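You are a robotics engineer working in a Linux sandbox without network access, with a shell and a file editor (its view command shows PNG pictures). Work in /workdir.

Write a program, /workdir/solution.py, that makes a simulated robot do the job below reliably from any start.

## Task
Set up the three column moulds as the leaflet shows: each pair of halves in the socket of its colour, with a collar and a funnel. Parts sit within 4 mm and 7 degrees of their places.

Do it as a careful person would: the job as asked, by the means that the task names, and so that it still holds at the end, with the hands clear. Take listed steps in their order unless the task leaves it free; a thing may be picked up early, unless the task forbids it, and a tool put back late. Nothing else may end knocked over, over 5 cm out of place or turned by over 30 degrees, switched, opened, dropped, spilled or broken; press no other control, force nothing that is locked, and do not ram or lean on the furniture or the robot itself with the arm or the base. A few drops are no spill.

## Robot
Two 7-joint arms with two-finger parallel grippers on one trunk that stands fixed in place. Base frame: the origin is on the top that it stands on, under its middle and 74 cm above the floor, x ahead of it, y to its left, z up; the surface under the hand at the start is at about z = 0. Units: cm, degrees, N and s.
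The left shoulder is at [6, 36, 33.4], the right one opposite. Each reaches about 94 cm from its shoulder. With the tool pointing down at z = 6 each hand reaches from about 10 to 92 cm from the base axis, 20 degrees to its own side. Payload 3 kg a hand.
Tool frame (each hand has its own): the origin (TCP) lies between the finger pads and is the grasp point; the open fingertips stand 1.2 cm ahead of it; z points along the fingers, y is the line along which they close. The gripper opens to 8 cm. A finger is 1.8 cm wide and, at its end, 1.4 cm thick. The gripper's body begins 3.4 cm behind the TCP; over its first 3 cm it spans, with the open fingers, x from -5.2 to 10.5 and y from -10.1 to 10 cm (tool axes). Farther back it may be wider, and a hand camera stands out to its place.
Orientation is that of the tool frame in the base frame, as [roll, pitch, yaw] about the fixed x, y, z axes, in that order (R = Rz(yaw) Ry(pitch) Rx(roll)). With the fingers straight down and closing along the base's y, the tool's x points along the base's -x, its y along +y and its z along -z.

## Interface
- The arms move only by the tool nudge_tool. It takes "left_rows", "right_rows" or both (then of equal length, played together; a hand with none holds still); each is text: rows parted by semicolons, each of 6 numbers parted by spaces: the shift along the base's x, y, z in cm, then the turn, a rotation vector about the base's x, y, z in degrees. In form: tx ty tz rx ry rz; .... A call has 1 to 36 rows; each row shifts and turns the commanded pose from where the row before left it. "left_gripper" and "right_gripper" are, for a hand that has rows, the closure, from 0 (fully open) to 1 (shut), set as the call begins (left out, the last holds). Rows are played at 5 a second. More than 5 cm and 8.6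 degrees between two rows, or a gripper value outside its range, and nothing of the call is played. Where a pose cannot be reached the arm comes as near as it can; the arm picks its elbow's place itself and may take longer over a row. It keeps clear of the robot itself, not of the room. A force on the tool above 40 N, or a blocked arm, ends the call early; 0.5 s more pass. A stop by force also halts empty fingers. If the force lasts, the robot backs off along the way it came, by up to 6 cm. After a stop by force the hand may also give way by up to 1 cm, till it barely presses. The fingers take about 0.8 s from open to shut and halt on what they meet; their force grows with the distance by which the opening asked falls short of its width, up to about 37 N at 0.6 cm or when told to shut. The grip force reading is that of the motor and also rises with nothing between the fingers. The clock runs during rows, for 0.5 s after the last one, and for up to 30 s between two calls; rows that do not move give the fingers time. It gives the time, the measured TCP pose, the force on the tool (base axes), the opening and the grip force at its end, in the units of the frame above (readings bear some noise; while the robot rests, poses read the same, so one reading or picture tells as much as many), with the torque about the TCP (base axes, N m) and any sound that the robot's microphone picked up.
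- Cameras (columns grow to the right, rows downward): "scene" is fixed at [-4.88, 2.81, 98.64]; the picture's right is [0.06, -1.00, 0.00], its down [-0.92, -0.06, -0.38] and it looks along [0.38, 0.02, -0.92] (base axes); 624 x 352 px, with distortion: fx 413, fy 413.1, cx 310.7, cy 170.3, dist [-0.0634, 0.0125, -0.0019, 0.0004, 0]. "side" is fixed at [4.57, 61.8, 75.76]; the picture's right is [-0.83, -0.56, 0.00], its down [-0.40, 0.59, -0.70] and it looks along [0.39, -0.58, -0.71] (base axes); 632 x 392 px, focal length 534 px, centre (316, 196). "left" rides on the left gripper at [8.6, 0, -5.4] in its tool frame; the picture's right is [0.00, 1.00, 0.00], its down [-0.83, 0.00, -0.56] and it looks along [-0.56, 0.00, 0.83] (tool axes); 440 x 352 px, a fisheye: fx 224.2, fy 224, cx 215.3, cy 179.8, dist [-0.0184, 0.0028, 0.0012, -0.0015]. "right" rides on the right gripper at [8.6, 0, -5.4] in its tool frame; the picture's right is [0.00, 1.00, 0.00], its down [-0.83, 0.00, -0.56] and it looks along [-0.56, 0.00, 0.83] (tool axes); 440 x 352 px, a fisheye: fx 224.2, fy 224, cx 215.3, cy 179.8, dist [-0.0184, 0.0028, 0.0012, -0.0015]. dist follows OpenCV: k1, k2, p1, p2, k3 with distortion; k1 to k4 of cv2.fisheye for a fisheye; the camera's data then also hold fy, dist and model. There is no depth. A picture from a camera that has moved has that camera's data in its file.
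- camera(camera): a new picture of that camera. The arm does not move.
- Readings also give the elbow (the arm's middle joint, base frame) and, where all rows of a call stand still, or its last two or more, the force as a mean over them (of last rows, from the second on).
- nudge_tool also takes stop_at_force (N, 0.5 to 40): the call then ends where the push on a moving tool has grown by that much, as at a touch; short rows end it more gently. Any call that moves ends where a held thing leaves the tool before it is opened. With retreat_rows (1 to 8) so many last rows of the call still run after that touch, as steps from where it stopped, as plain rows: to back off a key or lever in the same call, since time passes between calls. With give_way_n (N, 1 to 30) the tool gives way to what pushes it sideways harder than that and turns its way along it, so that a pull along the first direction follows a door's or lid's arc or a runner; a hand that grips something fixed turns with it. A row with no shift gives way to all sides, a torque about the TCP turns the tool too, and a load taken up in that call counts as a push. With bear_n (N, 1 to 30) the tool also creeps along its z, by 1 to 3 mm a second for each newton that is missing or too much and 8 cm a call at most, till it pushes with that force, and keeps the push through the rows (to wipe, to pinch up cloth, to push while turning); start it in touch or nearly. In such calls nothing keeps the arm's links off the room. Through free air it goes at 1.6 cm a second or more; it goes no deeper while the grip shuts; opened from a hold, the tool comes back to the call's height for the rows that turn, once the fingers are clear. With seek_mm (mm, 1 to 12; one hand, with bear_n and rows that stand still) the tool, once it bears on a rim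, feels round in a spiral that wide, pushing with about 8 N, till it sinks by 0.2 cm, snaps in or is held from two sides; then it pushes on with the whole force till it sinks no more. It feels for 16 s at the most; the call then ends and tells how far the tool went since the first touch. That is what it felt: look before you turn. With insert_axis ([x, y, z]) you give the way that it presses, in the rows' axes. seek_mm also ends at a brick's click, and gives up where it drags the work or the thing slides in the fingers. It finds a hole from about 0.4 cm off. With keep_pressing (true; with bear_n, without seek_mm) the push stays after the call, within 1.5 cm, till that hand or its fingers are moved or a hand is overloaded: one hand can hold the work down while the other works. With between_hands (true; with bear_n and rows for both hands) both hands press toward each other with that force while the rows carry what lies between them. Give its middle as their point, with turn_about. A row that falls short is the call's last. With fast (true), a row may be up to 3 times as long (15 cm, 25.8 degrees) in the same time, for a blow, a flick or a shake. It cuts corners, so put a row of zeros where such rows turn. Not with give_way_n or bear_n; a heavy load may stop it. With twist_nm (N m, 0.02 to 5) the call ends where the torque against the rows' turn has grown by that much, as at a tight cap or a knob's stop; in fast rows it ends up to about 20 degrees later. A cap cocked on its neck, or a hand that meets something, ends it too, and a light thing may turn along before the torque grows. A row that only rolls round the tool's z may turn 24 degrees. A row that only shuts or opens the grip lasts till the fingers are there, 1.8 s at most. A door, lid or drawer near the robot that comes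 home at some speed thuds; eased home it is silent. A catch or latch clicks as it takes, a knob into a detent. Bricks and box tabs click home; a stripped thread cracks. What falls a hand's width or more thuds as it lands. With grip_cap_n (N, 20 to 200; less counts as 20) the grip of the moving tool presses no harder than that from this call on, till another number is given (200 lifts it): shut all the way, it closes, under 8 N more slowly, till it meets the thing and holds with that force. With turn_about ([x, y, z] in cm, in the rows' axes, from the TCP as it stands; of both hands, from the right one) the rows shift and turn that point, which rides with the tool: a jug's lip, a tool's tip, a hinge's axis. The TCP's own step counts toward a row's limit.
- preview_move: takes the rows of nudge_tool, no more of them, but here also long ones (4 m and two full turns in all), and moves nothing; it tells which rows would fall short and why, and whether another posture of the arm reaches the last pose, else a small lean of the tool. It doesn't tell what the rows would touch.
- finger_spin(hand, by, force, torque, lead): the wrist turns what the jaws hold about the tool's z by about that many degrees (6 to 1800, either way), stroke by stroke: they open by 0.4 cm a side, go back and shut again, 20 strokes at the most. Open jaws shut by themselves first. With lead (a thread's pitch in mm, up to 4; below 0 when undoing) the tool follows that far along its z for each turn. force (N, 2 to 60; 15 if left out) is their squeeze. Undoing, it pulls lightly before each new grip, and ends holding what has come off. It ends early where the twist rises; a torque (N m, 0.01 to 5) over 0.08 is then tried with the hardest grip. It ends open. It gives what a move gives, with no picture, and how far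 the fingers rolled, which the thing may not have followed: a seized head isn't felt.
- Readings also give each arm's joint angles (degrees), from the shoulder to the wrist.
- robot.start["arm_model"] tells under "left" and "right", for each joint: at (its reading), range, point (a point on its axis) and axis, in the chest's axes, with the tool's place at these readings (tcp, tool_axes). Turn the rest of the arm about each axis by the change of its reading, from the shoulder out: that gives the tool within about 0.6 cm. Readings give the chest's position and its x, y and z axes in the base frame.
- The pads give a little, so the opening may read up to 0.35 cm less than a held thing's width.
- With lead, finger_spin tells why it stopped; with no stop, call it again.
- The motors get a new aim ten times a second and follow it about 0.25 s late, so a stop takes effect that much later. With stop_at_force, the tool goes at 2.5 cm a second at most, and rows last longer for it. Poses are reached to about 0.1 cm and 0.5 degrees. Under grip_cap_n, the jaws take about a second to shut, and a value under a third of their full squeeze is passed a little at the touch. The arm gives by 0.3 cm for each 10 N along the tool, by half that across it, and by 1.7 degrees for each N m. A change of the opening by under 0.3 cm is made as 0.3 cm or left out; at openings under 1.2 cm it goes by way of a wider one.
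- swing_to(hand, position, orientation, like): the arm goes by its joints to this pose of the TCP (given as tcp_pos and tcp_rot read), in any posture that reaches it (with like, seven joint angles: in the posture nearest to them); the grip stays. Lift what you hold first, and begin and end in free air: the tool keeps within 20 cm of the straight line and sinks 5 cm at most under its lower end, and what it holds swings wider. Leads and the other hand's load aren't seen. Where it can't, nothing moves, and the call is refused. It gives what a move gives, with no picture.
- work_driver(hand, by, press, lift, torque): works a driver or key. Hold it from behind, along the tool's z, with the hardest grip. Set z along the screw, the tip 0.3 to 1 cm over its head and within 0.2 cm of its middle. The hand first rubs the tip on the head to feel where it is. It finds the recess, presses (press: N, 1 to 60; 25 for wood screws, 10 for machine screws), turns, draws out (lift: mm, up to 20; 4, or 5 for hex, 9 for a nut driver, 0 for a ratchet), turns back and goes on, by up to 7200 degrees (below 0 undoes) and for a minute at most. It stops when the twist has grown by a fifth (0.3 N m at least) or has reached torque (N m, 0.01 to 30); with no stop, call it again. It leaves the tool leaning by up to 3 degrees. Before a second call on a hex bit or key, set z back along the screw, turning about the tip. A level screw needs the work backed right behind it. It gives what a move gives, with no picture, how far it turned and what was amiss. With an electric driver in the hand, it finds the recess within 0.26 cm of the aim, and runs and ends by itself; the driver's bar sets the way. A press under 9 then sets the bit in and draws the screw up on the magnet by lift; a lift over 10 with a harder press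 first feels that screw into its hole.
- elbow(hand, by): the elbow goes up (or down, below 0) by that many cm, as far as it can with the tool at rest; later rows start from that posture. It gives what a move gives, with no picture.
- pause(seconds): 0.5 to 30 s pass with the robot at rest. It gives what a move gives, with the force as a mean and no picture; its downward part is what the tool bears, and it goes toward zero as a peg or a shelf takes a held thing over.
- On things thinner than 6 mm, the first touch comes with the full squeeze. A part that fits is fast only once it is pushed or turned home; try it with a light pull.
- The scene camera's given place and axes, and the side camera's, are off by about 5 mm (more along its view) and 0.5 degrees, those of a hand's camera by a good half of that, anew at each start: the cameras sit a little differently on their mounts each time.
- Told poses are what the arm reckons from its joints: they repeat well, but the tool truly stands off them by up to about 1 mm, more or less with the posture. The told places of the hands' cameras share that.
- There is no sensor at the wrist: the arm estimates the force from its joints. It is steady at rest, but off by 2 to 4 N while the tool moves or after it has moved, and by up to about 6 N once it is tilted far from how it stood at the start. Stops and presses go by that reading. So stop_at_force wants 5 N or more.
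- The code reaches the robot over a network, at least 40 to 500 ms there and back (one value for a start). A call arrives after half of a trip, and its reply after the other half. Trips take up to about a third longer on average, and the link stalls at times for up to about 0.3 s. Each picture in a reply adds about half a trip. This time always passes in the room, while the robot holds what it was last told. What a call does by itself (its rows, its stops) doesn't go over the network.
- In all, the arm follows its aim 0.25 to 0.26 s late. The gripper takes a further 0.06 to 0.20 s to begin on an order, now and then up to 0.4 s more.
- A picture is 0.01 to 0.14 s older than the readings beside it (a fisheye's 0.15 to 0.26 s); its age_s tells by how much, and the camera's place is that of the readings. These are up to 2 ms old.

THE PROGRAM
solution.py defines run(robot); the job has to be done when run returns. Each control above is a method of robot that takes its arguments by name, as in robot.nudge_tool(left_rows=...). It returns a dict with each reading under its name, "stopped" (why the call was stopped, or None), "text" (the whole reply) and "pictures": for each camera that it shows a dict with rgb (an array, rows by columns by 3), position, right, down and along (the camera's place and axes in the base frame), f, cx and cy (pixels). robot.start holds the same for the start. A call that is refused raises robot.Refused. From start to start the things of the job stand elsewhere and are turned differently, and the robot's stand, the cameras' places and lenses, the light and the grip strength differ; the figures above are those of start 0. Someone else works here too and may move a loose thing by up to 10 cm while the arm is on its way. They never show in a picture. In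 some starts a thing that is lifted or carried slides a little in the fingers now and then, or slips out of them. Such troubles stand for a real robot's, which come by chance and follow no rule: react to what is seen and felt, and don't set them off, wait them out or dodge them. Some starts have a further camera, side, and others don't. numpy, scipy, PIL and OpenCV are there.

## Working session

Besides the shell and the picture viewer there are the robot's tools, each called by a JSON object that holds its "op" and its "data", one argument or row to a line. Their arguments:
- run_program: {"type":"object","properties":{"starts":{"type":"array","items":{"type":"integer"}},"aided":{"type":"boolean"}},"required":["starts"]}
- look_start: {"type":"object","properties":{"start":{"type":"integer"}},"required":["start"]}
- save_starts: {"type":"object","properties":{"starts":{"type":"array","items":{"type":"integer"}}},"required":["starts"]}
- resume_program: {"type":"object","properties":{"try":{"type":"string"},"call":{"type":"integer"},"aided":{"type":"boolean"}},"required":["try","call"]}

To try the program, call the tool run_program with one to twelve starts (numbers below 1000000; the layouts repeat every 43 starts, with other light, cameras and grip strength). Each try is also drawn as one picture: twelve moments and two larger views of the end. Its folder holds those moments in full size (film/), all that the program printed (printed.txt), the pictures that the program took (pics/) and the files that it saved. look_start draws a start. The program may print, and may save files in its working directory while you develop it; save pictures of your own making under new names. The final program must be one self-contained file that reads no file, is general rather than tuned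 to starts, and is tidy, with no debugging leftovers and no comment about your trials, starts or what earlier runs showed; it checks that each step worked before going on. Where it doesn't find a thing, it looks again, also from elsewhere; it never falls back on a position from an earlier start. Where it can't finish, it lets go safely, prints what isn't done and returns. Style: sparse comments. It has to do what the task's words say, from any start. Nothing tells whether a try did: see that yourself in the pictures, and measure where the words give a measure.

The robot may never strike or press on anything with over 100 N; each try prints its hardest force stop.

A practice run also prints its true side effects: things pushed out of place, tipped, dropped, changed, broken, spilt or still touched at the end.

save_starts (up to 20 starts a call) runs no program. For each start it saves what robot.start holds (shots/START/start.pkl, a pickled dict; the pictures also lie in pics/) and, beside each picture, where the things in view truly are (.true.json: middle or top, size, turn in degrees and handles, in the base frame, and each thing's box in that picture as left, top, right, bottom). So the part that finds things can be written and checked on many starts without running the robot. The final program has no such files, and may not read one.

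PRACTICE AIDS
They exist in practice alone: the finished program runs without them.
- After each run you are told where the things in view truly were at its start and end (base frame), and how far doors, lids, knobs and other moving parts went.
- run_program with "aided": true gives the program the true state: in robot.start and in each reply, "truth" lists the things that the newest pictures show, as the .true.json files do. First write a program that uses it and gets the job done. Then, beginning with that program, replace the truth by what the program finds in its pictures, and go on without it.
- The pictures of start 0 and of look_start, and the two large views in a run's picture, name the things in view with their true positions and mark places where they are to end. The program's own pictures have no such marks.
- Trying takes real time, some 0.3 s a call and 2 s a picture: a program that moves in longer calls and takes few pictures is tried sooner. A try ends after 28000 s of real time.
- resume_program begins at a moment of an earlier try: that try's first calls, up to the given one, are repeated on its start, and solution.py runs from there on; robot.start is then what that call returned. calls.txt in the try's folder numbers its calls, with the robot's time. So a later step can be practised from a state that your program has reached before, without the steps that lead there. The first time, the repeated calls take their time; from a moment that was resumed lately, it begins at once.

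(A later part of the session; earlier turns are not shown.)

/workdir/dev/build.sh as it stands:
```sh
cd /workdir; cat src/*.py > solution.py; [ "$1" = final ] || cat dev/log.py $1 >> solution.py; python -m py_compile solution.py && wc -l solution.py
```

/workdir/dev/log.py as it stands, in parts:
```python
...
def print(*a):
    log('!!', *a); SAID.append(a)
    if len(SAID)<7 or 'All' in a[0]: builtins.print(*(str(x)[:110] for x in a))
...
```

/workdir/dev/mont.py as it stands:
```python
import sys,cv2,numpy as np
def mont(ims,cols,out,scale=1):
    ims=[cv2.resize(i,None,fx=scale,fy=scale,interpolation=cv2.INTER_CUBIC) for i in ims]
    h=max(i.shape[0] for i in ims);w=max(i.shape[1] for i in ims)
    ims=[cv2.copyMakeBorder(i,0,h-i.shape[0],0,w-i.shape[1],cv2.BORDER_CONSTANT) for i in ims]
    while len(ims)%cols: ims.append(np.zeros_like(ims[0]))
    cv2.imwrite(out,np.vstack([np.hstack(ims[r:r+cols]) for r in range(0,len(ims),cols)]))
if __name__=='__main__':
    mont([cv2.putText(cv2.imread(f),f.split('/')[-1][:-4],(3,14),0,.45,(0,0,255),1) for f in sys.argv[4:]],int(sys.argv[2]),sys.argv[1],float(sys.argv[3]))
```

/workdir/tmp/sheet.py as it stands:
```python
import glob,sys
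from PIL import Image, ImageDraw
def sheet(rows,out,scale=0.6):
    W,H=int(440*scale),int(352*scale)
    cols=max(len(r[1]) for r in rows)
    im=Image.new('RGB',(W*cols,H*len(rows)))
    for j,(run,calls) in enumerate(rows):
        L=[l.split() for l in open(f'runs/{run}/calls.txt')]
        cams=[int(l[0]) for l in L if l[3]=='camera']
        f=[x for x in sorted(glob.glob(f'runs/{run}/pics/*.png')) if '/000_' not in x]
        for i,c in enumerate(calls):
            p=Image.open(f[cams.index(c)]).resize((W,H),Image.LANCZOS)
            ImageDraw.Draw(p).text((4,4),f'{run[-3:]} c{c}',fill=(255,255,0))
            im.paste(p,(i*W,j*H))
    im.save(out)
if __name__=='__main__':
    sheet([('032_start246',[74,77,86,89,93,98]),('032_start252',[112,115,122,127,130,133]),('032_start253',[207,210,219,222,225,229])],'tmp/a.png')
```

View /workdir/tmp/a.png

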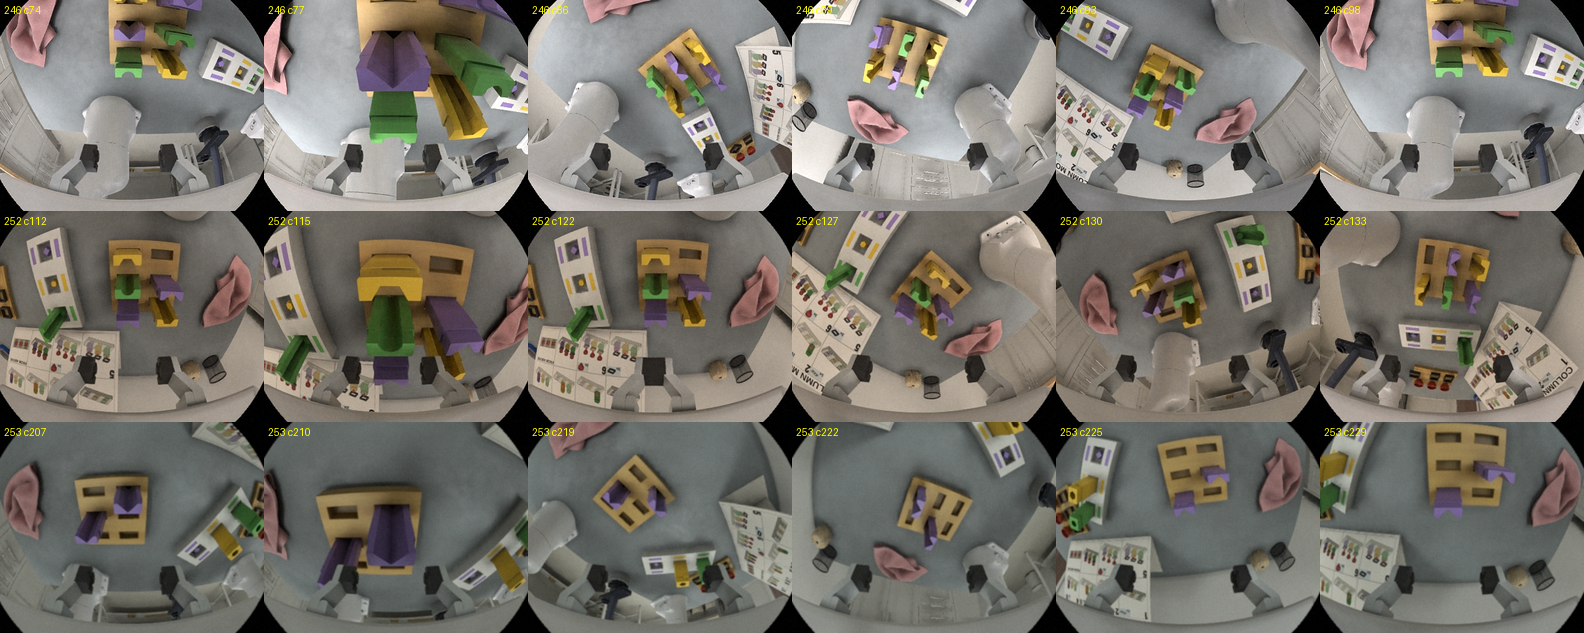

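{"op": "run_program", "data": {
  "starts": [257,1033,2071,3119,4157,5210],
  "aided": false
}}

```text
start 257: the program ran to its end; ended at 782 s after 511 calls; force stops 0; side effects: none; picture: runs/033_start257/film.png
truly, at the start (base frame, cm): column stand middle [23.8, 8.4, 1.7], turned -154.0 degrees; green column half middle [21.9, 36.1, 6.3], turned -90.0 degrees; green column half middle [27.5, 28.9, 6.3], turned -90.0 degrees; column collar middle [18.9, -14.7, 2.4], turned 142.0 degrees; pouring funnel middle [18.7, -27.9, 2.3], turned 163.0 degrees; yellow column half middle [18.2, 24.8, 5.5], turned 147.0 degrees; yellow column half middle [33.1, 36.1, 6.3], turned -90.0 degrees; column collar middle [28.5, -14.9, 2.4], turned -90.0 degrees; pouring funnel middle [28.5, -22.3, 2.6], turned 90.0 degrees; purple column half middle [27.5, 36.1, 6.3], turned 90.0 degrees; purple column half middle [33.1, 28.9, 6.3], turned 90.0 degrees; column collar middle [37.1, -17.7, 2.4], turned -32.0 degrees; pouring funnel middle [35.8, -27.9, 2.3], turned -36.0 degrees; column mould leaflet middle [53.5, 7.7, 13.3], turned -88.0 degrees; ball of twine middle [63.0, 54.0, 3.5], turned 120.0 degrees; masking tape middle [61.5, -39.0, 1.3], turned 90.0 degrees
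truly, at the end (base frame, cm): column stand middle [23.8, 8.4, 1.7], turned -154.0 degrees; green column half middle [31.8, 11.2, 6.7], turned -154.0 degrees; green column half middle [31.1, 12.8, 6.7], turned 26.0 degrees; column collar middle [16.1, 4.7, 11.2], turned 26.0 degrees; pouring funnel middle [16.1, 4.6, 13.2], turned 59.0 degrees; yellow column half middle [23.4, 9.2, 6.7], turned 25.0 degrees; yellow column half middle [24.2, 7.6, 6.7], turned -154.0 degrees; column collar middle [23.8, 8.4, 11.2], turned -155.0 degrees; pouring funnel middle [31.5, 12.0, 13.2], turned 86.0 degrees; purple column half middle [15.7, 5.5, 6.7], turned 26.0 degrees; purple column half middle [16.5, 3.9, 6.7], turned -154.0 degrees; column collar middle [31.5, 12.0, 11.2], turned 27.0 degrees; pouring funnel middle [23.7, 8.4, 13.2], turned -44.0 degrees; pink face cloth middle [31.0, 59.4, 1.8], its own corners [[28.5, 61.0, 0.3], [18.4, 58.6, 0.5], [22.4, 56.9, 2.3], [38.0, 51.6, 0.3]], 36% lying open
All three moulds are set up.

start 1033: the program ran to its end; ended at 698 s after 493 calls; force stops 0; side effects: none; picture: runs/033_start1033/film.png
truly, at the start (base frame, cm): column stand middle [26.1, -0.5, 1.7], turned 87.0 degrees; green column half middle [26.9, 26.1, 6.3], turned -90.0 degrees; green column half middle [32.5, 18.9, 6.3], turned -90.0 degrees; column collar middle [26.9, -24.9, 2.4], turned -90.0 degrees; pouring funnel middle [26.9, -32.3, 2.6], turned 90.0 degrees; yellow column half middle [26.9, 18.9, 6.3], turned 90.0 degrees; yellow column half middle [38.1, 26.1, 6.3], turned -90.0 degrees; column collar middle [33.5, -24.9, 2.4], turned -90.0 degrees; pouring funnel middle [33.5, -32.3, 2.6], turned 90.0 degrees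; purple column half middle [32.5, 26.1, 6.3], turned 90.0 degrees; purple column half middle [38.1, 18.9, 6.3], turned 90.0 degrees; column collar middle [43.3, -23.4, 2.4], turned 115.0 degrees; pouring funnel middle [40.1, -32.3, 2.6], turned 90.0 degrees; column mould leaflet middle [58.7, -4.9, 13.3], turned -89.0 degrees; masking tape middle [66.5, -49.0, 1.3], turned 90.0 degrees; funnel holder middle [33.5, -28.5, 0.8], turned -90.0 degrees
truly, at the end (base frame, cm): column stand middle [26.1, -0.5, 1.7], turned 87.0 degrees; green column half middle [26.5, -9.1, 6.7], turned -93.0 degrees; green column half middle [24.7, -9.0, 6.7], turned 87.0 degrees; column collar middle [26.6, 8.0, 11.2], turned -93.0 degrees; pouring funnel middle [26.5, 8.0, 13.2], turned 82.0 degrees; yellow column half middle [25.2, -0.4, 6.7], turned 87.0 degrees; yellow column half middle [27.0, -0.5, 6.7], turned -93.0 degrees; column collar middle [26.1, -0.5, 11.2], turned -93.0 degrees; pouring funnel middle [25.7, -9.0, 13.2], turned 78.0 degrees; purple column half middle [27.5, 7.9, 6.7], turned -93.0 degrees; purple column half middle [25.7, 8.1, 6.7], turned 87.0 degrees; column collar middle [25.6, -9.0, 11.2], turned 87.0 degrees; pouring funnel middle [26.2, -0.5, 13.2], turned 96.0 degrees
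All three moulds are set up.

start 2071: the program ran to its end; ended at 702 s after 501 calls; force stops 0; side effects: none; picture: runs/033_start2071/film.png
truly, at the start (base frame, cm): column stand middle [24.9, -0.9, 1.7], turned -106.0 degrees; green column half middle [21.9, 26.1, 6.3], turned -90.0 degrees; green column half middle [27.5, 18.9, 6.3], turned -90.0 degrees; column collar middle [20.6, -23.7, 2.4], turned -138.0 degrees; pouring funnel middle [21.9, -32.3, 2.6], turned 90.0 degrees; yellow column half middle [21.9, 18.9, 6.3], turned 90.0 degrees; yellow column half middle [33.1, 26.1, 6.3], turned -90.0 degrees; column collar middle [28.5, -24.9, 2.4], turned -90.0 degrees; pouring funnel middle [28.5, -32.3, 2.6], turned 90.0 degrees; purple column half middle [27.5, 26.1, 6.3], turned 90.0 degrees; purple column half middle [33.1, 18.9, 6.3], turned 90.0 degrees; column collar middle [35.1, -24.9, 2.4], turned -90.0 degrees; pouring funnel middle [35.1, -32.3, 2.6], turned 90.0 degrees; column mould leaflet middle [53.9, -3.8, 13.3], turned -94.0 degrees; shell holder middle [27.5, 22.5, 1.4], turned -90.0 degrees; masking tape middle [61.5, -49.0, 1.3], turned 90.0 degrees
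truly, at the end (base frame, cm): column stand middle [24.9, -0.9, 1.7], turned -106.0 degrees; green column half middle [28.2, 7.0, 6.7], turned -106.0 degrees; green column half middle [26.5, 7.5, 6.7], turned 74.0 degrees; column collar middle [22.5, -9.0, 11.2], turned -106.0 degrees; pouring funnel middle [22.5, -9.0, 13.2], turned 50.0 degrees; yellow column half middle [24.1, -0.6, 6.7], turned 73.0 degrees; yellow column half middle [25.8, -1.1, 6.7], turned -106.0 degrees; column collar middle [27.3, 7.3, 11.2], turned -106.0 degrees; pouring funnel middle [24.9, -1.0, 13.2], turned 96.0 degrees; purple column half middle [23.4, -9.3, 6.7], turned -106.0 degrees; purple column half middle [21.6, -8.8, 6.7], turned 74.0 degrees; column collar middle [24.9, -0.8, 11.2], turned -106.0 degrees; pouring funnel middle [27.4, 7.2, 13.2], turned 101.0 degrees
All three moulds are set up.

start 3119: the program ran to its end; ended at 733 s after 507 calls; force stops 0; side effects: none; picture: runs/033_start3119/film.png
truly, at the start (base frame, cm): column stand middle [23.7, -3.4, 1.7], turned -121.0 degrees; green column half middle [21.9, 26.1, 6.3], turned -90.0 degrees; green column half middle [27.5, 18.9, 6.3], turned -90.0 degrees; column collar middle [21.9, -24.9, 2.4], turned -90.0 degrees; pouring funnel middle [21.9, -32.3, 2.6], turned 90.0 degrees; yellow column half middle [24.8, 31.1, 5.5], turned 176.0 degrees; yellow column half middle [33.1, 26.1, 6.3], turned -90.0 degrees; column collar middle [28.5, -24.9, 2.4], turned -90.0 degrees; pouring funnel middle [28.5, -32.3, 2.6], turned 90.0 degrees; purple column half middle [27.5, 26.1, 6.3], turned 90.0 degrees; purple column half middle [33.1, 18.9, 6.3], turned 90.0 degrees; column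 collar middle [35.8, -26.2, 2.4], turned -33.0 degrees; pouring funnel middle [37.9, -37.9, 2.3], turned 160.0 degrees; ball of twine middle [63.0, 44.0, 3.5], turned 120.0 degrees; column mould leaflet middle [53.3, -5.1, 13.3], turned -93.0 degrees; masking tape middle [61.5, -49.0, 1.3], turned 90.0 degrees
truly, at the end (base frame, cm): column stand middle [23.7, -3.4, 1.7], turned -121.0 degrees; green column half middle [28.8, 3.5, 6.7], turned -121.0 degrees; green column half middle [27.3, 4.4, 6.7], turned 59.0 degrees; column collar middle [19.3, -10.7, 11.2], turned 60.0 degrees; pouring funnel middle [19.4, -10.6, 13.2], turned 57.0 degrees; yellow column half middle [24.5, -3.8, 6.7], turned -120.0 degrees; yellow column half middle [22.9, -2.9, 6.7], turned 60.0 degrees; column collar middle [23.8, -3.4, 11.2], turned -121.0 degrees; pouring funnel middle [28.0, 3.8, 13.2], turned 88.0 degrees; purple column half middle [18.5, -10.2, 6.7], turned 59.0 degrees; purple column half middle [20.1, -11.1, 6.7], turned -121.0 degrees; column collar middle [28.1, 3.9, 11.2], turned -121.0 degrees; pouring funnel middle [23.7, -3.3, 13.2], turned 163.0 degrees
All three moulds are set up.

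start 4157: the program ran to its end; ended at 829 s after 494 calls; force stops 0; side effects: none; picture: runs/033_start4157/film.png
truly, at the start (base frame, cm): column stand middle [27.4, 3.6, 1.7], turned 113.0 degrees; green column half middle [26.9, 31.1, 6.3], turned -90.0 degrees; green column half middle [32.5, 23.9, 6.3], turned -90.0 degrees; column collar middle [23.9, -18.2, 2.4], turned -51.0 degrees; pouring funnel middle [26.7, -25.9, 2.6], turned 91.0 degrees; yellow column half middle [26.9, 23.9, 6.3], turned 90.0 degrees; yellow column half middle [38.1, 31.1, 6.3], turned -90.0 degrees; column collar middle [33.2, -18.4, 2.4], turned -89.0 degrees; pouring funnel middle [33.3, -25.8, 2.6], turned 91.0 degrees; purple column half middle [32.5, 31.1, 6.3], turned 90.0 degrees; purple column half middle [38.1, 23.9, 6.3], turned 90.0 degrees; column collar middle [43.0, -17.6, 2.4], turned 29.0 degrees; pouring funnel middle [39.9, -25.7, 2.6], turned 91.0 degrees; column mould leaflet middle [57.5, 2.0, 13.3], turned -90.0 degrees; shell holder middle [32.5, 27.5, 1.4], turned -90.0 degrees; ball of twine middle [68.0, 49.0, 3.5], turned 120.0 degrees
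truly, at the end (base frame, cm): column stand middle [27.4, 3.6, 1.7], turned 113.0 degrees; green column half middle [31.6, -3.8, 6.7], turned -66.0 degrees; green column half middle [30.0, -4.5, 6.7], turned 114.0 degrees; column collar middle [27.3, 3.6, 11.2], turned -66.0 degrees; pouring funnel middle [30.8, -4.1, 13.2], turned 79.0 degrees; yellow column half middle [26.5, 3.2, 6.7], turned 113.0 degrees; yellow column half middle [28.1, 4.0, 6.7], turned -67.0 degrees; column collar middle [24.0, 11.4, 11.2], turned -67.0 degrees; pouring funnel middle [27.4, 3.5, 13.2], turned 77.0 degrees; purple column half middle [24.8, 11.8, 6.7], turned -67.0 degrees; purple column half middle [23.1, 11.0, 6.7], turned 113.0 degrees; column collar middle [30.8, -4.2, 11.2], turned 114.0 degrees; pouring funnel middle [24.0, 11.3, 13.2], turned 89.0 degrees
All three moulds are set up.

start 5210: the program ran to its end; ended at 786 s after 535 calls; force stops 0; side effects: none; picture: runs/033_start5210/film.png
truly, at the start (base frame, cm): column stand middle [24.9, -0.9, 1.7], turned -106.0 degrees; green column half middle [21.9, 26.1, 6.3], turned -90.0 degrees; green column half middle [27.5, 18.9, 6.3], turned -90.0 degrees; column collar middle [20.6, -23.7, 2.4], turned -138.0 degrees; pouring funnel middle [21.9, -32.3, 2.6], turned 90.0 degrees; yellow column half middle [21.9, 18.9, 6.3], turned 90.0 degrees; yellow column half middle [33.1, 26.1, 6.3], turned -90.0 degrees; column collar middle [28.5, -24.9, 2.4], turned -90.0 degrees; pouring funnel middle [28.5, -32.3, 2.6], turned 90.0 degrees; purple column half middle [27.5, 26.1, 6.3], turned 90.0 degrees; purple column half middle [33.1, 18.9, 6.3], turned 90.0 degrees; column collar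 middle [35.1, -24.9, 2.4], turned -90.0 degrees; pouring funnel middle [35.1, -32.3, 2.6], turned 90.0 degrees; column mould leaflet middle [53.9, -3.8, 13.3], turned -94.0 degrees; ball of twine middle [63.0, 44.0, 3.5], turned 120.0 degrees; shell holder middle [27.5, 22.5, 1.4], turned -90.0 degrees
truly, at the end (base frame, cm): column stand middle [24.9, -0.9, 1.7], turned -106.0 degrees; green column half middle [28.2, 7.0, 6.7], turned -106.0 degrees; green column half middle [26.5, 7.5, 6.7], turned 74.0 degrees; column collar middle [22.5, -9.1, 11.2], turned -106.0 degrees; pouring funnel middle [22.4, -9.0, 13.2], turned 69.0 degrees; yellow column half middle [24.0, -0.6, 6.7], turned 74.0 degrees; yellow column half middle [25.8, -1.1, 6.7], turned -106.0 degrees; column collar middle [27.3, 7.3, 11.2], turned -106.0 degrees; pouring funnel middle [24.9, -0.9, 13.2], turned 77.0 degrees; purple column half middle [21.6, -8.7, 6.7], turned 74.0 degrees; purple column half middle [23.3, -9.2, 6.7], turned -106.0 degrees; column collar middle [24.9, -0.9, 11.2], turned -106.0 degrees; pouring funnel middle [27.4, 7.2, 13.2], turned 98.0 degrees
Setback: the green half did not stay where it was put
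Setback: the green half did not stay where it was put
Setback: the yellow half did not stay where it was put
All three moulds are set up.
```

```bash
cd /workdir; python - <<'E'
import sys; sys.path.insert(0,'tmp')
L=[l.split() for l in open('runs/033_start5210/calls.txt')]
print(' '.join((l[3][0] if l[3][0]!='c' else f'c[{l[0]}@{float(l[1]):.0f}]') for l in L[:300] if l[3][0]!='p'))
E
```

```text
n n s s s c[7@12] s c[10@17] s c[13@22] s c[16@25] s c[19@30] s s s s s c[26@42] s s s c[31@50] s s c[35@57] s s s s c[41@67] s c[44@72] s s c[48@80] s s c[52@85] s c[55@90] s s s c[60@96] s s s s c[66@104] s s c[70@111] s s n c[75@149] n c[78@153] n n n n n c[85@161] s s c[89@165] n n c[93@172] n c[96@175] n n n c[101@185] n c[104@188] s n c[108@193] s c[111@198] s c[114@203] s s n c[119@214] n c[122@218] n n n n n c[129@226] s s c[133@233] n n c[137@240] n c[140@243] n n n c[145@253] n c[148@256] s n c[152@262] s c[155@267] s s c[159@276] s s n c[164@287] n c[167@290] n n n n n c[174@300] s c[177@303] n n c[181@310] n c[184@313] n n n c[189@323] n c[192@326] s s n c[197@333] n c[200@336] n n n n n c[207@345] s s c[211@350] n n c[215@356] n c[218@359] n n n c[223@369] n c[226@372] s n c[230@377] s c[233@382] s s c[237@390] s s n c[242@403] n c[245@406] n n n n n c[252@414] s s s c[257@421] n n c[261@427] n c[264@430] n n n c[269@440] n c[272@443] s s s n c[278@454] n c[281@457] n n n n n c[288@466] s s s c[293@475] n n c[297@481] n c[300@484]
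```

```bash
cd /workdir; python - <<'E'
import sys; sys.path.insert(0,'tmp')
from sheet import sheet
r='033_start5210'
sheet([(r,[96,101,104,108]),(r,[140,145,148,152]),(r,[218,223,226,230])],'tmp/a.png',0.85)
E
```

```text
(no output)
```

View /workdir/tmp/a.png

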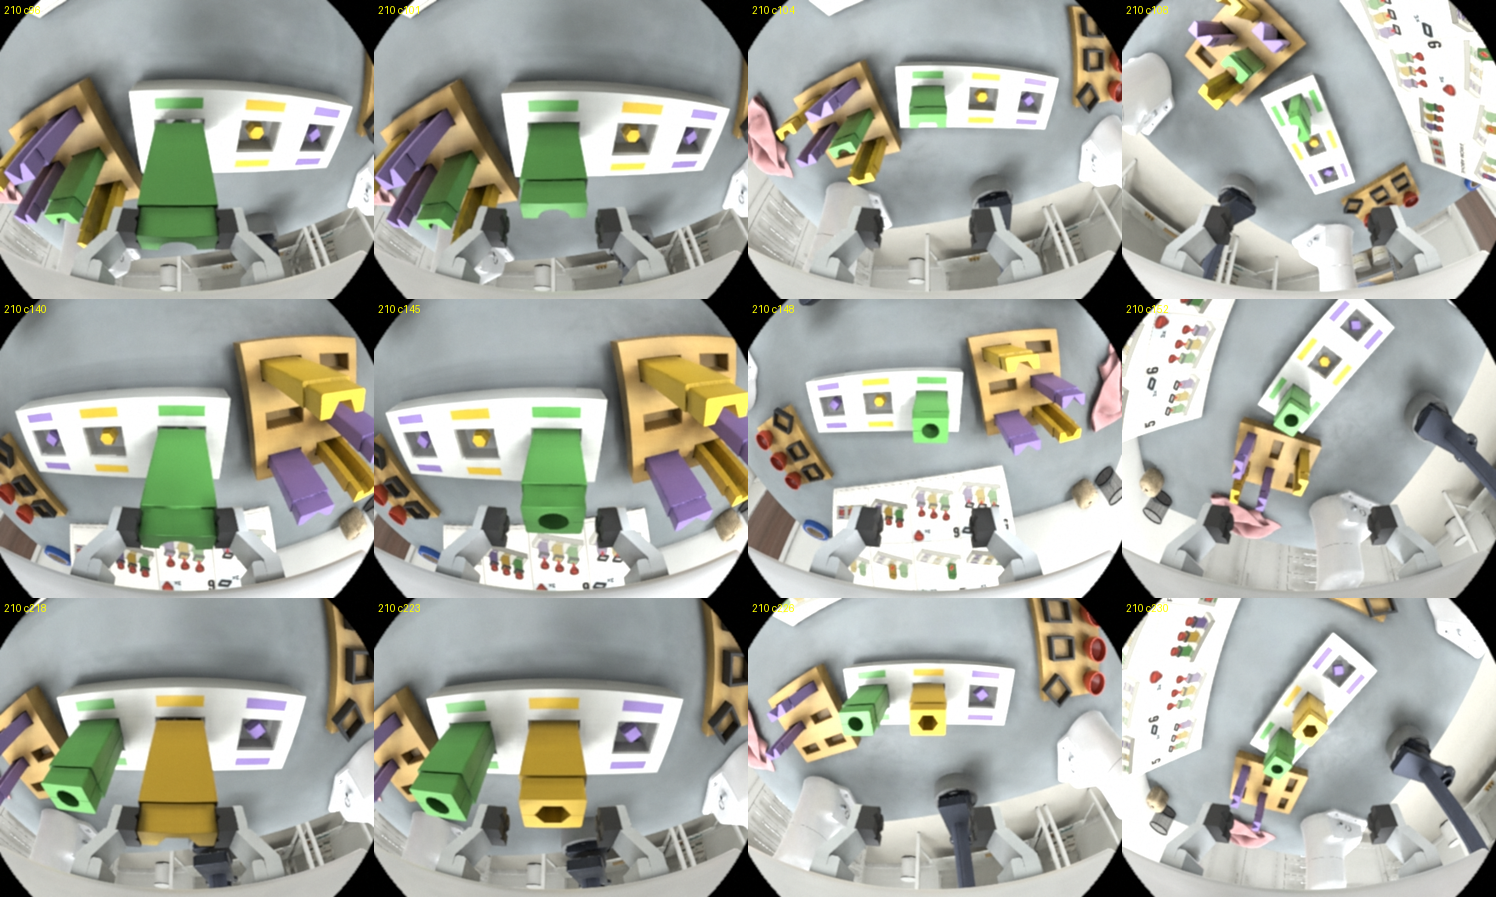

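```bash
cd /workdir; cp solution.py tmp/final_v1.py; cp -r src tmp/src_v1; sh dev/build.sh
```

```text
2071 solution.py
```

{"op": "run_program", "data": {
  "starts": [5210,6007,7013,8021],
  "aided": true
}}

```text
start 5210: the program ran to its end; ended at 790 s after 535 calls; force stops 0; side effects: none; picture: runs/034_start5210/film.png
truly, at the start (base frame, cm): column stand middle [24.9, -0.9, 1.7], turned -106.0 degrees; green column half middle [21.9, 26.1, 6.3], turned -90.0 degrees; green column half middle [27.5, 18.9, 6.3], turned -90.0 degrees; column collar middle [20.6, -23.7, 2.4], turned -138.0 degrees; pouring funnel middle [21.9, -32.3, 2.6], turned 90.0 degrees; yellow column half middle [21.9, 18.9, 6.3], turned 90.0 degrees; yellow column half middle [33.1, 26.1, 6.3], turned -90.0 degrees; column collar middle [28.5, -24.9, 2.4], turned -90.0 degrees; pouring funnel middle [28.5, -32.3, 2.6], turned 90.0 degrees; purple column half middle [27.5, 26.1, 6.3], turned 90.0 degrees; purple column half middle [33.1, 18.9, 6.3], turned 90.0 degrees; column collar middle [35.1, -24.9, 2.4], turned -90.0 degrees; pouring funnel middle [35.1, -32.3, 2.6], turned 90.0 degrees; column mould leaflet middle [53.9, -3.8, 13.3], turned -94.0 degrees; ball of twine middle [63.0, 44.0, 3.5], turned 120.0 degrees; shell holder middle [27.5, 22.5, 1.4], turned -90.0 degrees
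truly, at the end (base frame, cm): column stand middle [24.9, -0.9, 1.7], turned -106.0 degrees; green column half middle [28.2, 7.0, 6.7], turned -106.0 degrees; green column half middle [26.5, 7.5, 6.7], turned 74.0 degrees; column collar middle [22.5, -9.1, 11.2], turned -106.0 degrees; pouring funnel middle [22.4, -9.0, 13.2], turned 51.0 degrees; yellow column half middle [24.0, -0.6, 6.7], turned 73.0 degrees; yellow column half middle [25.7, -1.1, 6.7], turned -107.0 degrees; column collar middle [27.3, 7.2, 11.2], turned -106.0 degrees; pouring funnel middle [24.9, -0.9, 13.2], turned 76.0 degrees; purple column half middle [21.6, -8.8, 6.7], turned 74.0 degrees; purple column half middle [23.3, -9.3, 6.7], turned -107.0 degrees; column collar middle [24.9, -0.8, 11.2], turned -107.0 degrees; pouring funnel middle [27.4, 7.2, 13.2], turned 101.0 degrees
Setback: the green half did not stay where it was put
Setback: the green half did not stay where it was put
Setback: the yellow half did not stay where it was put
All three moulds are set up.

start 6007: the program ran to its end; ended at 874 s after 536 calls; force stops 0; side effects: none; picture: runs/034_start6007/film.png
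truly, at the start (base frame, cm): column stand middle [28.1, 17.7, 1.7], turned -1.0 degrees; green column half middle [26.9, 41.1, 6.3], turned -90.0 degrees; green column half middle [32.5, 33.9, 6.3], turned -90.0 degrees; column collar middle [26.9, -9.9, 2.4], turned -90.0 degrees; pouring funnel middle [26.9, -17.3, 2.6], turned 90.0 degrees; yellow column half middle [26.9, 33.9, 6.3], turned 90.0 degrees; yellow column half middle [38.1, 41.1, 6.3], turned -90.0 degrees; column collar middle [33.5, -9.9, 2.4], turned -90.0 degrees; pouring funnel middle [33.5, -17.3, 2.6], turned 90.0 degrees; purple column half middle [32.5, 41.1, 6.3], turned 90.0 degrees; purple column half middle [38.1, 33.9, 6.3], turned 90.0 degrees; column collar middle [40.1, -9.9, 2.4], turned -90.0 degrees; pouring funnel middle [40.1, -17.3, 2.6], turned 90.0 degrees; column mould leaflet middle [56.7, 3.5, 13.3], turned -93.0 degrees; pink face cloth middle [36.0, 64.4, 1.8], its own corners [[33.5, 66.0, 0.3], [23.4, 63.6, 0.5], [27.4, 61.9, 2.3], [43.0, 56.6, 0.3]], 36% lying open; ball of twine middle [68.0, 59.0, 3.5], turned 120.0 degrees
truly, at the end (base frame, cm): column stand middle [28.1, 17.7, 1.7], turned -1.0 degrees; green column half middle [19.5, 17.0, 6.7], turned 178.0 degrees; green column half middle [19.6, 18.9, 6.7], turned -2.0 degrees; column collar middle [28.1, 17.7, 11.2], turned 179.0 degrees; pouring funnel middle [36.6, 17.4, 13.2], turned 89.0 degrees; yellow column half middle [28.1, 18.6, 6.7], turned 0.0 degrees; yellow column half middle [28.0, 16.8, 6.7], turned 179.0 degrees; column collar middle [19.5, 18.0, 11.2], turned -2.0 degrees; pouring funnel middle [28.1, 17.7, 13.2], turned 78.0 degrees; purple column half middle [36.6, 18.4,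 6.7], turned -2.0 degrees; purple column half middle [36.5, 16.6, 6.7], turned 179.0 degrees; column collar middle [36.6, 17.6, 11.2], turned -1.0 degrees; pouring funnel middle [19.6, 18.0, 13.2], turned -59.0 degrees; pink face cloth middle [36.0, 64.4, 1.8], its own corners [[33.5, 66.0, 0.3], [23.4, 63.6, 0.5], [27.4, 61.9, 2.3], [43.0, 56.6, 0.3]], 36% lying open
All three moulds are set up.

start 7013: the program ran to its end; ended at 713 s after 500 calls; force stops 0; side effects: none; picture: runs/034_start7013/film.png
truly, at the start (base frame, cm): column stand middle [27.8, 3.9, 1.7], turned 146.0 degrees; green column half middle [26.9, 36.1, 6.3], turned -90.0 degrees; green column half middle [32.5, 28.9, 6.3], turned -90.0 degrees; column collar middle [26.9, -14.9, 2.4], turned -90.0 degrees; pouring funnel middle [26.4, -30.3, 1.8], turned -12.0 degrees; yellow column half middle [26.9, 28.9, 6.3], turned 90.0 degrees; yellow column half middle [38.1, 36.1, 6.3], turned -90.0 degrees; column collar middle [33.5, -14.9, 2.4], turned -90.0 degrees; pouring funnel middle [33.5, -22.3, 2.6], turned 90.0 degrees; purple column half middle [32.5, 36.1, 6.3], turned 90.0 degrees; purple column half middle [38.1, 28.9, 6.3], turned 90.0 degrees; column collar middle [42.0, -19.2, 2.4], turned 74.0 degrees; pouring funnel middle [43.5, -27.9, 2.3], turned 84.0 degrees; ball of twine middle [68.0, 54.0, 3.5], turned 120.0 degrees; shell holder middle [32.5, 32.5, 1.4], turned -90.0 degrees; column mould leaflet middle [57.9, 11.6, 13.3], turned -97.0 degrees
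truly, at the end (base frame, cm): column stand middle [27.8, 3.9, 1.7], turned 146.0 degrees; green column half middle [35.3, -0.1, 6.7], turned -34.0 degrees; green column half middle [34.4, -1.6, 6.7], turned 146.0 degrees; column collar middle [20.7, 8.6, 11.2], turned 145.0 degrees; pouring funnel middle [20.8, 8.5, 13.2], turned 116.0 degrees; yellow column half middle [27.2, 3.1, 6.7], turned 146.0 degrees; yellow column half middle [28.3, 4.7, 6.7], turned -34.0 degrees; column collar middle [27.8, 3.9, 11.2], turned -35.0 degrees; pouring funnel middle [34.8, -0.9, 13.2], turned 86.0 degrees; purple column half middle [21.2, 9.3, 6.7], turned -34.0 degrees; purple column half middle [20.1, 7.8, 6.7], turned 146.0 degrees; column collar middle [34.9, -0.8, 11.2], turned 146.0 degrees; pouring funnel middle [27.8, 3.8, 13.2], turned 80.0 degrees
All three moulds are set up.

start 8021: the program ran to its end; ended at 745 s after 515 calls; force stops 0; side effects: none; picture: runs/034_start8021/film.png
truly, at the start (base frame, cm): column stand middle [23.7, -3.4, 1.7], turned -121.0 degrees; green column half middle [21.9, 26.1, 6.3], turned -90.0 degrees; green column half middle [27.5, 18.9, 6.3], turned -90.0 degrees; column collar middle [21.9, -24.9, 2.4], turned -90.0 degrees; pouring funnel middle [21.9, -32.3, 2.6], turned 90.0 degrees; yellow column half middle [24.8, 31.1, 5.5], turned 176.0 degrees; yellow column half middle [33.1, 26.1, 6.3], turned -90.0 degrees; column collar middle [28.5, -24.9, 2.4], turned -90.0 degrees; pouring funnel middle [28.5, -32.3, 2.6], turned 90.0 degrees; purple column half middle [27.5, 26.1, 6.3], turned 90.0 degrees; purple column half middle [33.1, 18.9, 6.3], turned 90.0 degrees; column collar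 middle [35.8, -26.2, 2.4], turned -33.0 degrees; pouring funnel middle [37.9, -37.9, 2.3], turned 160.0 degrees; masking tape middle [61.5, -49.0, 1.3], turned 90.0 degrees; ball of twine middle [63.0, 44.0, 3.5], turned 120.0 degrees; column mould leaflet middle [53.3, -5.1, 13.3], turned -93.0 degrees
truly, at the end (base frame, cm): column stand middle [23.7, -3.4, 1.7], turned -121.0 degrees; green column half middle [28.8, 3.5, 6.7], turned -121.0 degrees; green column half middle [27.2, 4.4, 6.7], turned 59.0 degrees; column collar middle [19.3, -10.6, 11.2], turned 59.0 degrees; pouring funnel middle [19.3, -10.6, 13.2], turned 31.0 degrees; yellow column half middle [24.5, -3.8, 6.7], turned -121.0 degrees; yellow column half middle [22.9, -2.9, 6.7], turned 59.0 degrees; column collar middle [23.7, -3.3, 11.2], turned -120.0 degrees; pouring funnel middle [27.9, 3.8, 13.2], turned 83.0 degrees; purple column half middle [18.6, -10.2, 6.7], turned 59.0 degrees; purple column half middle [20.1, -11.2, 6.7], turned -121.0 degrees; column collar middle [28.0, 3.8, 11.2], turned -121.0 degrees; pouring funnel middle [23.7, -3.3, 13.2], turned 155.0 degrees
All three moulds are set up.
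```

```bash
cd /workdir; grep -n -B9 -A1 'did not stay' runs/034_start5210/log.txt | cut -c1-190; echo; grep -m1 -A17 '^UPDATE' runs/034_start5210/log.txt | cut -c1-120; cat dev/vis.py | head -50
```

```text
60-    held green half [28.34  7.    9.54] yaw -106.0 tilt 0.4 s0.74  grasp [0.04 0.44 5.27] ERR [-0.26  0.1  -0.26] y-0.0 true tilt 1
61-    follow 2  stand [24.96 -0.87 -0.01] yaw -106.2 tilt 0.0 s0.76  ERR [0.06 0.03 0.  ] y-0.2 true tilt 0
62-    aim [array([-8.5 ,  0.98,  6.7 ]), array([-8.5 ,  0.98,  6.7 ])]
63-  feel [28.59, 6.93, 11.72] F[0.1, 0.8, 1.3] gap 3.95 margin 34 stopped in row 25 (right hand): the force on the tool change left [ 0.1  -0.07 -0.36]
64-  grip 5.0 [28.59, 6.93, 11.71] F[0.9, 0.8, 0.7] gap 4.98 margin 34  0.0
65-  shot 22 put_down<work t186.1 right [28.62, 6.94, 14.19] gap 4.98
66-  shot 23 put_down<work t189.0 right [28.64, 6.9, 25.29] gap 4.98
67-    follow 2  stand [24.94 -0.84 -0.01] yaw -106.2 tilt 0.0 s0.77  ERR [0.04 0.06 0.  ] y-0.2 true tilt 0
68-    follow 2  green half [27.87  7.17  6.54] yaw -104.9 tilt 1.8 s0.71  ERR [-0.33  0.17 -0.16] y1.1 true tilt 0
69:!! Setback: the green half did not stay where it was put
70-state 2
--
127-    follow 2  stand [24.9  -0.94 -0.02] yaw -106.4 tilt 0.0 s0.76  ERR [ 0.   -0.04  0.  ] y-0.4 true tilt 0
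128-    track 2  green half [28.25  6.93  6.69] yaw -105.3 tilt 0.0 s0.53 green [ 0.67 59.97] ERR [ 0.05 -0.07 -0.01] y0.7 true tilt 0
129-    aim [array([-8.5 , -0.98,  6.7 ]), array([-8.49, -0.78,  6.7 ])]
130-  feel [25.79, 7.74, 11.69] F[-0.6, 0.3, 1.2] gap 3.95 margin 29 stopped in row 25 (right hand): the force on the tool change left [ 0.01 -0.02 -0.34]
131-  grip 5.0 [25.79, 7.74, 11.68] F[-0.1, 0.1, 1.1] gap 4.98 margin 29  0.0
132-  shot 33 put_down<work t257.4 right [25.79, 7.69, 14.21] gap 4.98
133-  shot 34 put_down<work t260.4 right [25.78, 7.7, 25.67] gap 4.98
134-    follow 2  stand [24.92 -0.96 -0.02] yaw -106.4 tilt 0.0 s0.78  ERR [ 0.02 -0.06  0.  ] y-0.4 true tilt 0
135-    follow 2  green half [26.83  7.35  6.55] yaw 73.0 tilt 1.8 s0.73  ERR [ 0.33 -0.15 -0.15] y-1.0 true tilt 0
136:!! Setback: the green half did not stay where it was put
137-state 5
--
227-    follow 2  stand [24.89 -0.85 -0.02] yaw -106.2 tilt 0.0 s0.81  ERR [-0.01  0.05  0.  ] y-0.2 true tilt 0
228-    track 2  yellow half [23.96 -0.56  6.7 ] yaw 74.7 tilt 0.0 s0.49 yellow [ 0.53 65.06] ERR [-0.04  0.04 -0.  ] y1.7 true tilt 0
229-    aim [array([-0.  ,  0.98,  6.7 ]), array([-0.01,  0.81,  6.7 ])]
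230-  feel [26.24, -1.27, 11.97] F[-0.2, -0.5, 1.9] gap 3.95 margin 18 stopped in row 26 (right hand): the force on the tool change left [-0.01 -0.   -0.29]
231-  grip 5.0 [26.24, -1.27, 11.97] F[-0.1, -0.3, 1.6] gap 4.94 margin 18  0.0
232-  shot 52 put_down<work t373.9 right [26.23, -1.25, 14.1] gap 4.94
233-  shot 53 put_down<work t376.8 right [26.26, -1.3, 26.03] gap 4.94
234-    follow 2  stand [24.91 -0.84 -0.02] yaw -106.3 tilt 0.0 s0.83  ERR [0.01 0.06 0.  ] y-0.3 true tilt 0
235-    follow 2  yellow half [25.42 -0.96  6.47] yaw -106.2 tilt 1.4 s0.75  ERR [-0.28  0.14 -0.23] y-0.2 true tilt 0
236:!! Setback: the yellow half did not stay where it was put
237-state 10

UPDATE 16 views 56s missing {} hints [] 
      stand [24.9  -0.87 -0.01] yaw -106.5 tilt 0.0 s0.74 
      leaflet [54.12 -3.82 -0.  ] yaw -93.9 tilt 0.0 s0.65 
      tray [ 28.5  -28.44  -0.01] yaw 90.0 tilt 0.0 s0.67 
      rack [27.47 22.5  -0.01] yaw 90.1 tilt 0.0 s0.59 
      green half [27.5  18.95  6.29] yaw -91.7 tilt 0.1 s0.61 
      green half [21.93 26.16  6.3 ] yaw -88.1 tilt 0.0 s0.51 
      yellow half [21.89 18.93  6.3 ] yaw 89.6 tilt 0.0 s0.68 
      yellow half [33.06 26.13  6.3 ] yaw -89.5 tilt 0.0 s0.59 
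      purple half [33.09 18.97  6.3 ] yaw 90.0 tilt 0.0 s0.68 
      purple half [27.46 26.14  6.3 ] yaw 90.8 tilt 0.0 s0.59 
      collar [ 35.14 -24.9    2.39] yaw -90.2 tilt 0.0 s0.73 
      collar [ 28.5  -24.89   2.39] yaw -89.9 tilt 0.0 s0.72 
      collar [ 20.64 -23.66   2.39] yaw 42.0 tilt 0.0 s0.71 
      funnel [ 35.12 -32.27   2.6 ] yaw 3.0 tilt 0.0 s0.59 
      funnel [ 28.5  -32.23   2.59] yaw -2.0 tilt 0.0 s0.57 
      funnel [ 21.94 -32.2    2.59] yaw -3.9 tilt 0.0 s0.55 
state 0
import sys,pickle,time,glob,json
sys.path.insert(0,'/workdir/dev')
from mont import mont
PARTS=sorted(glob.glob('/workdir/src/[a-y]_*.py'))
exec(''.join(open(f).read() for f in PARTS))
np.set_printoptions(suppress=True,precision=2,linewidth=160)
NAMES={'column stand':'stand','shell holder':'rack','funnel holder':'tray','column mould leaflet':'leaflet','column collar':'collar','pouring funnel':'funnel'}
def from_truth(truth):
    out=[]
    for t in truth:
        kind='half' if 'half' in t['name'] else NAMES.get(t['name'])
        if not kind: continue
        c=np.array(t['centre'],float)
        if kind not in EXTENT: c[2]=0
        th=Thing(kind,t['name'].split()[0] if kind=='half' else None,pose(c,(0,0,t['yaw']+90*(kind=='leaflet')*0))); th.tilt=t['tilt']; out.append(th)
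    return out
def load(run,count=None):
    S=pickle.load(open(glob.glob(f'/workdir/runs/{run}')[0]+'/shots.pkl','rb'));eyes={};views=[]
    for s in S[:count]:
        h=s['hand'];T=pose(s['state'][h+'_tcp_pos']);T[:3,:3]=Rotation.from_euler('xyz',s['state'][h+'_tcp_rot'],degrees=True).as_matrix()
        eyes.setdefault(h,Eye(s['pic'],T))
        v=View(s['pic'],eyes[h],T,s['state'][h+'_finger_gap']);v.tag,v.hand,v.truth,v.state=s['tag'],h,s['truth'],s['state'];views.append(v)
    return views,eyes
def all_truth(views):
    out=[]
    for v in views:
        for t in from_truth(v.truth):
            if not any(o.kind==t.kind and np.linalg.norm(o.T[:3,3]-t.T[:3,3])<.5 for o in out): out.append(t)
    return out
def draw(view,things,scale=2,crop=None,others=(),gamma=.8):
    im=cv2.resize((view.rgb[:,:,::-1]**gamma*255).astype(np.uint8),None,fx=scale,fy=scale,interpolation=cv2.INTER_CUBIC)
    for t in things:
        tr=trace(view,t,list(things)+list(others))
        for u,o in zip(tr.pixels,tr.outline): cv2.circle(im,tuple(np.round((u+.5)*scale-.5).astype(int)),1,(255,0,0) if o else (255,255,0),-1)
    if crop is not None:
        u=view.project(crop[0]); x,y=np.clip(u-crop[1],0,view.size-2*crop[1]).astype(int)*scale; im=im[y:y+2*crop[1]*scale,x:x+2*crop[1]*scale]
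    return im
def yaw_of(T): return np.degrees(np.arctan2(T[1,0],T[0,0]))
def calibrated(run):
    views,eyes=load(run);truth=all_truth(views[:16]);st=[t for t in truth if t.kind=='stand'][0]
    for h in eyes:
        vs=[v for v in views[:16] if v.hand==h and v.tag in('mid','stand')]
        if vs: fit(st,vs,[],UPRIGHT,(8,6,4,3,2,1.5,1.5),eye=eyes[h])
    return views,eyes,truth

def restore(run,i,pictures=True):
    """A Job as it was at a logged state."""
    S=pickle.load(open(glob.glob(f'/workdir/runs/{run}')[0]+'/states.pkl','rb'))[i]
    class R: start=S['state']
    job=Job(R); views=[]
```

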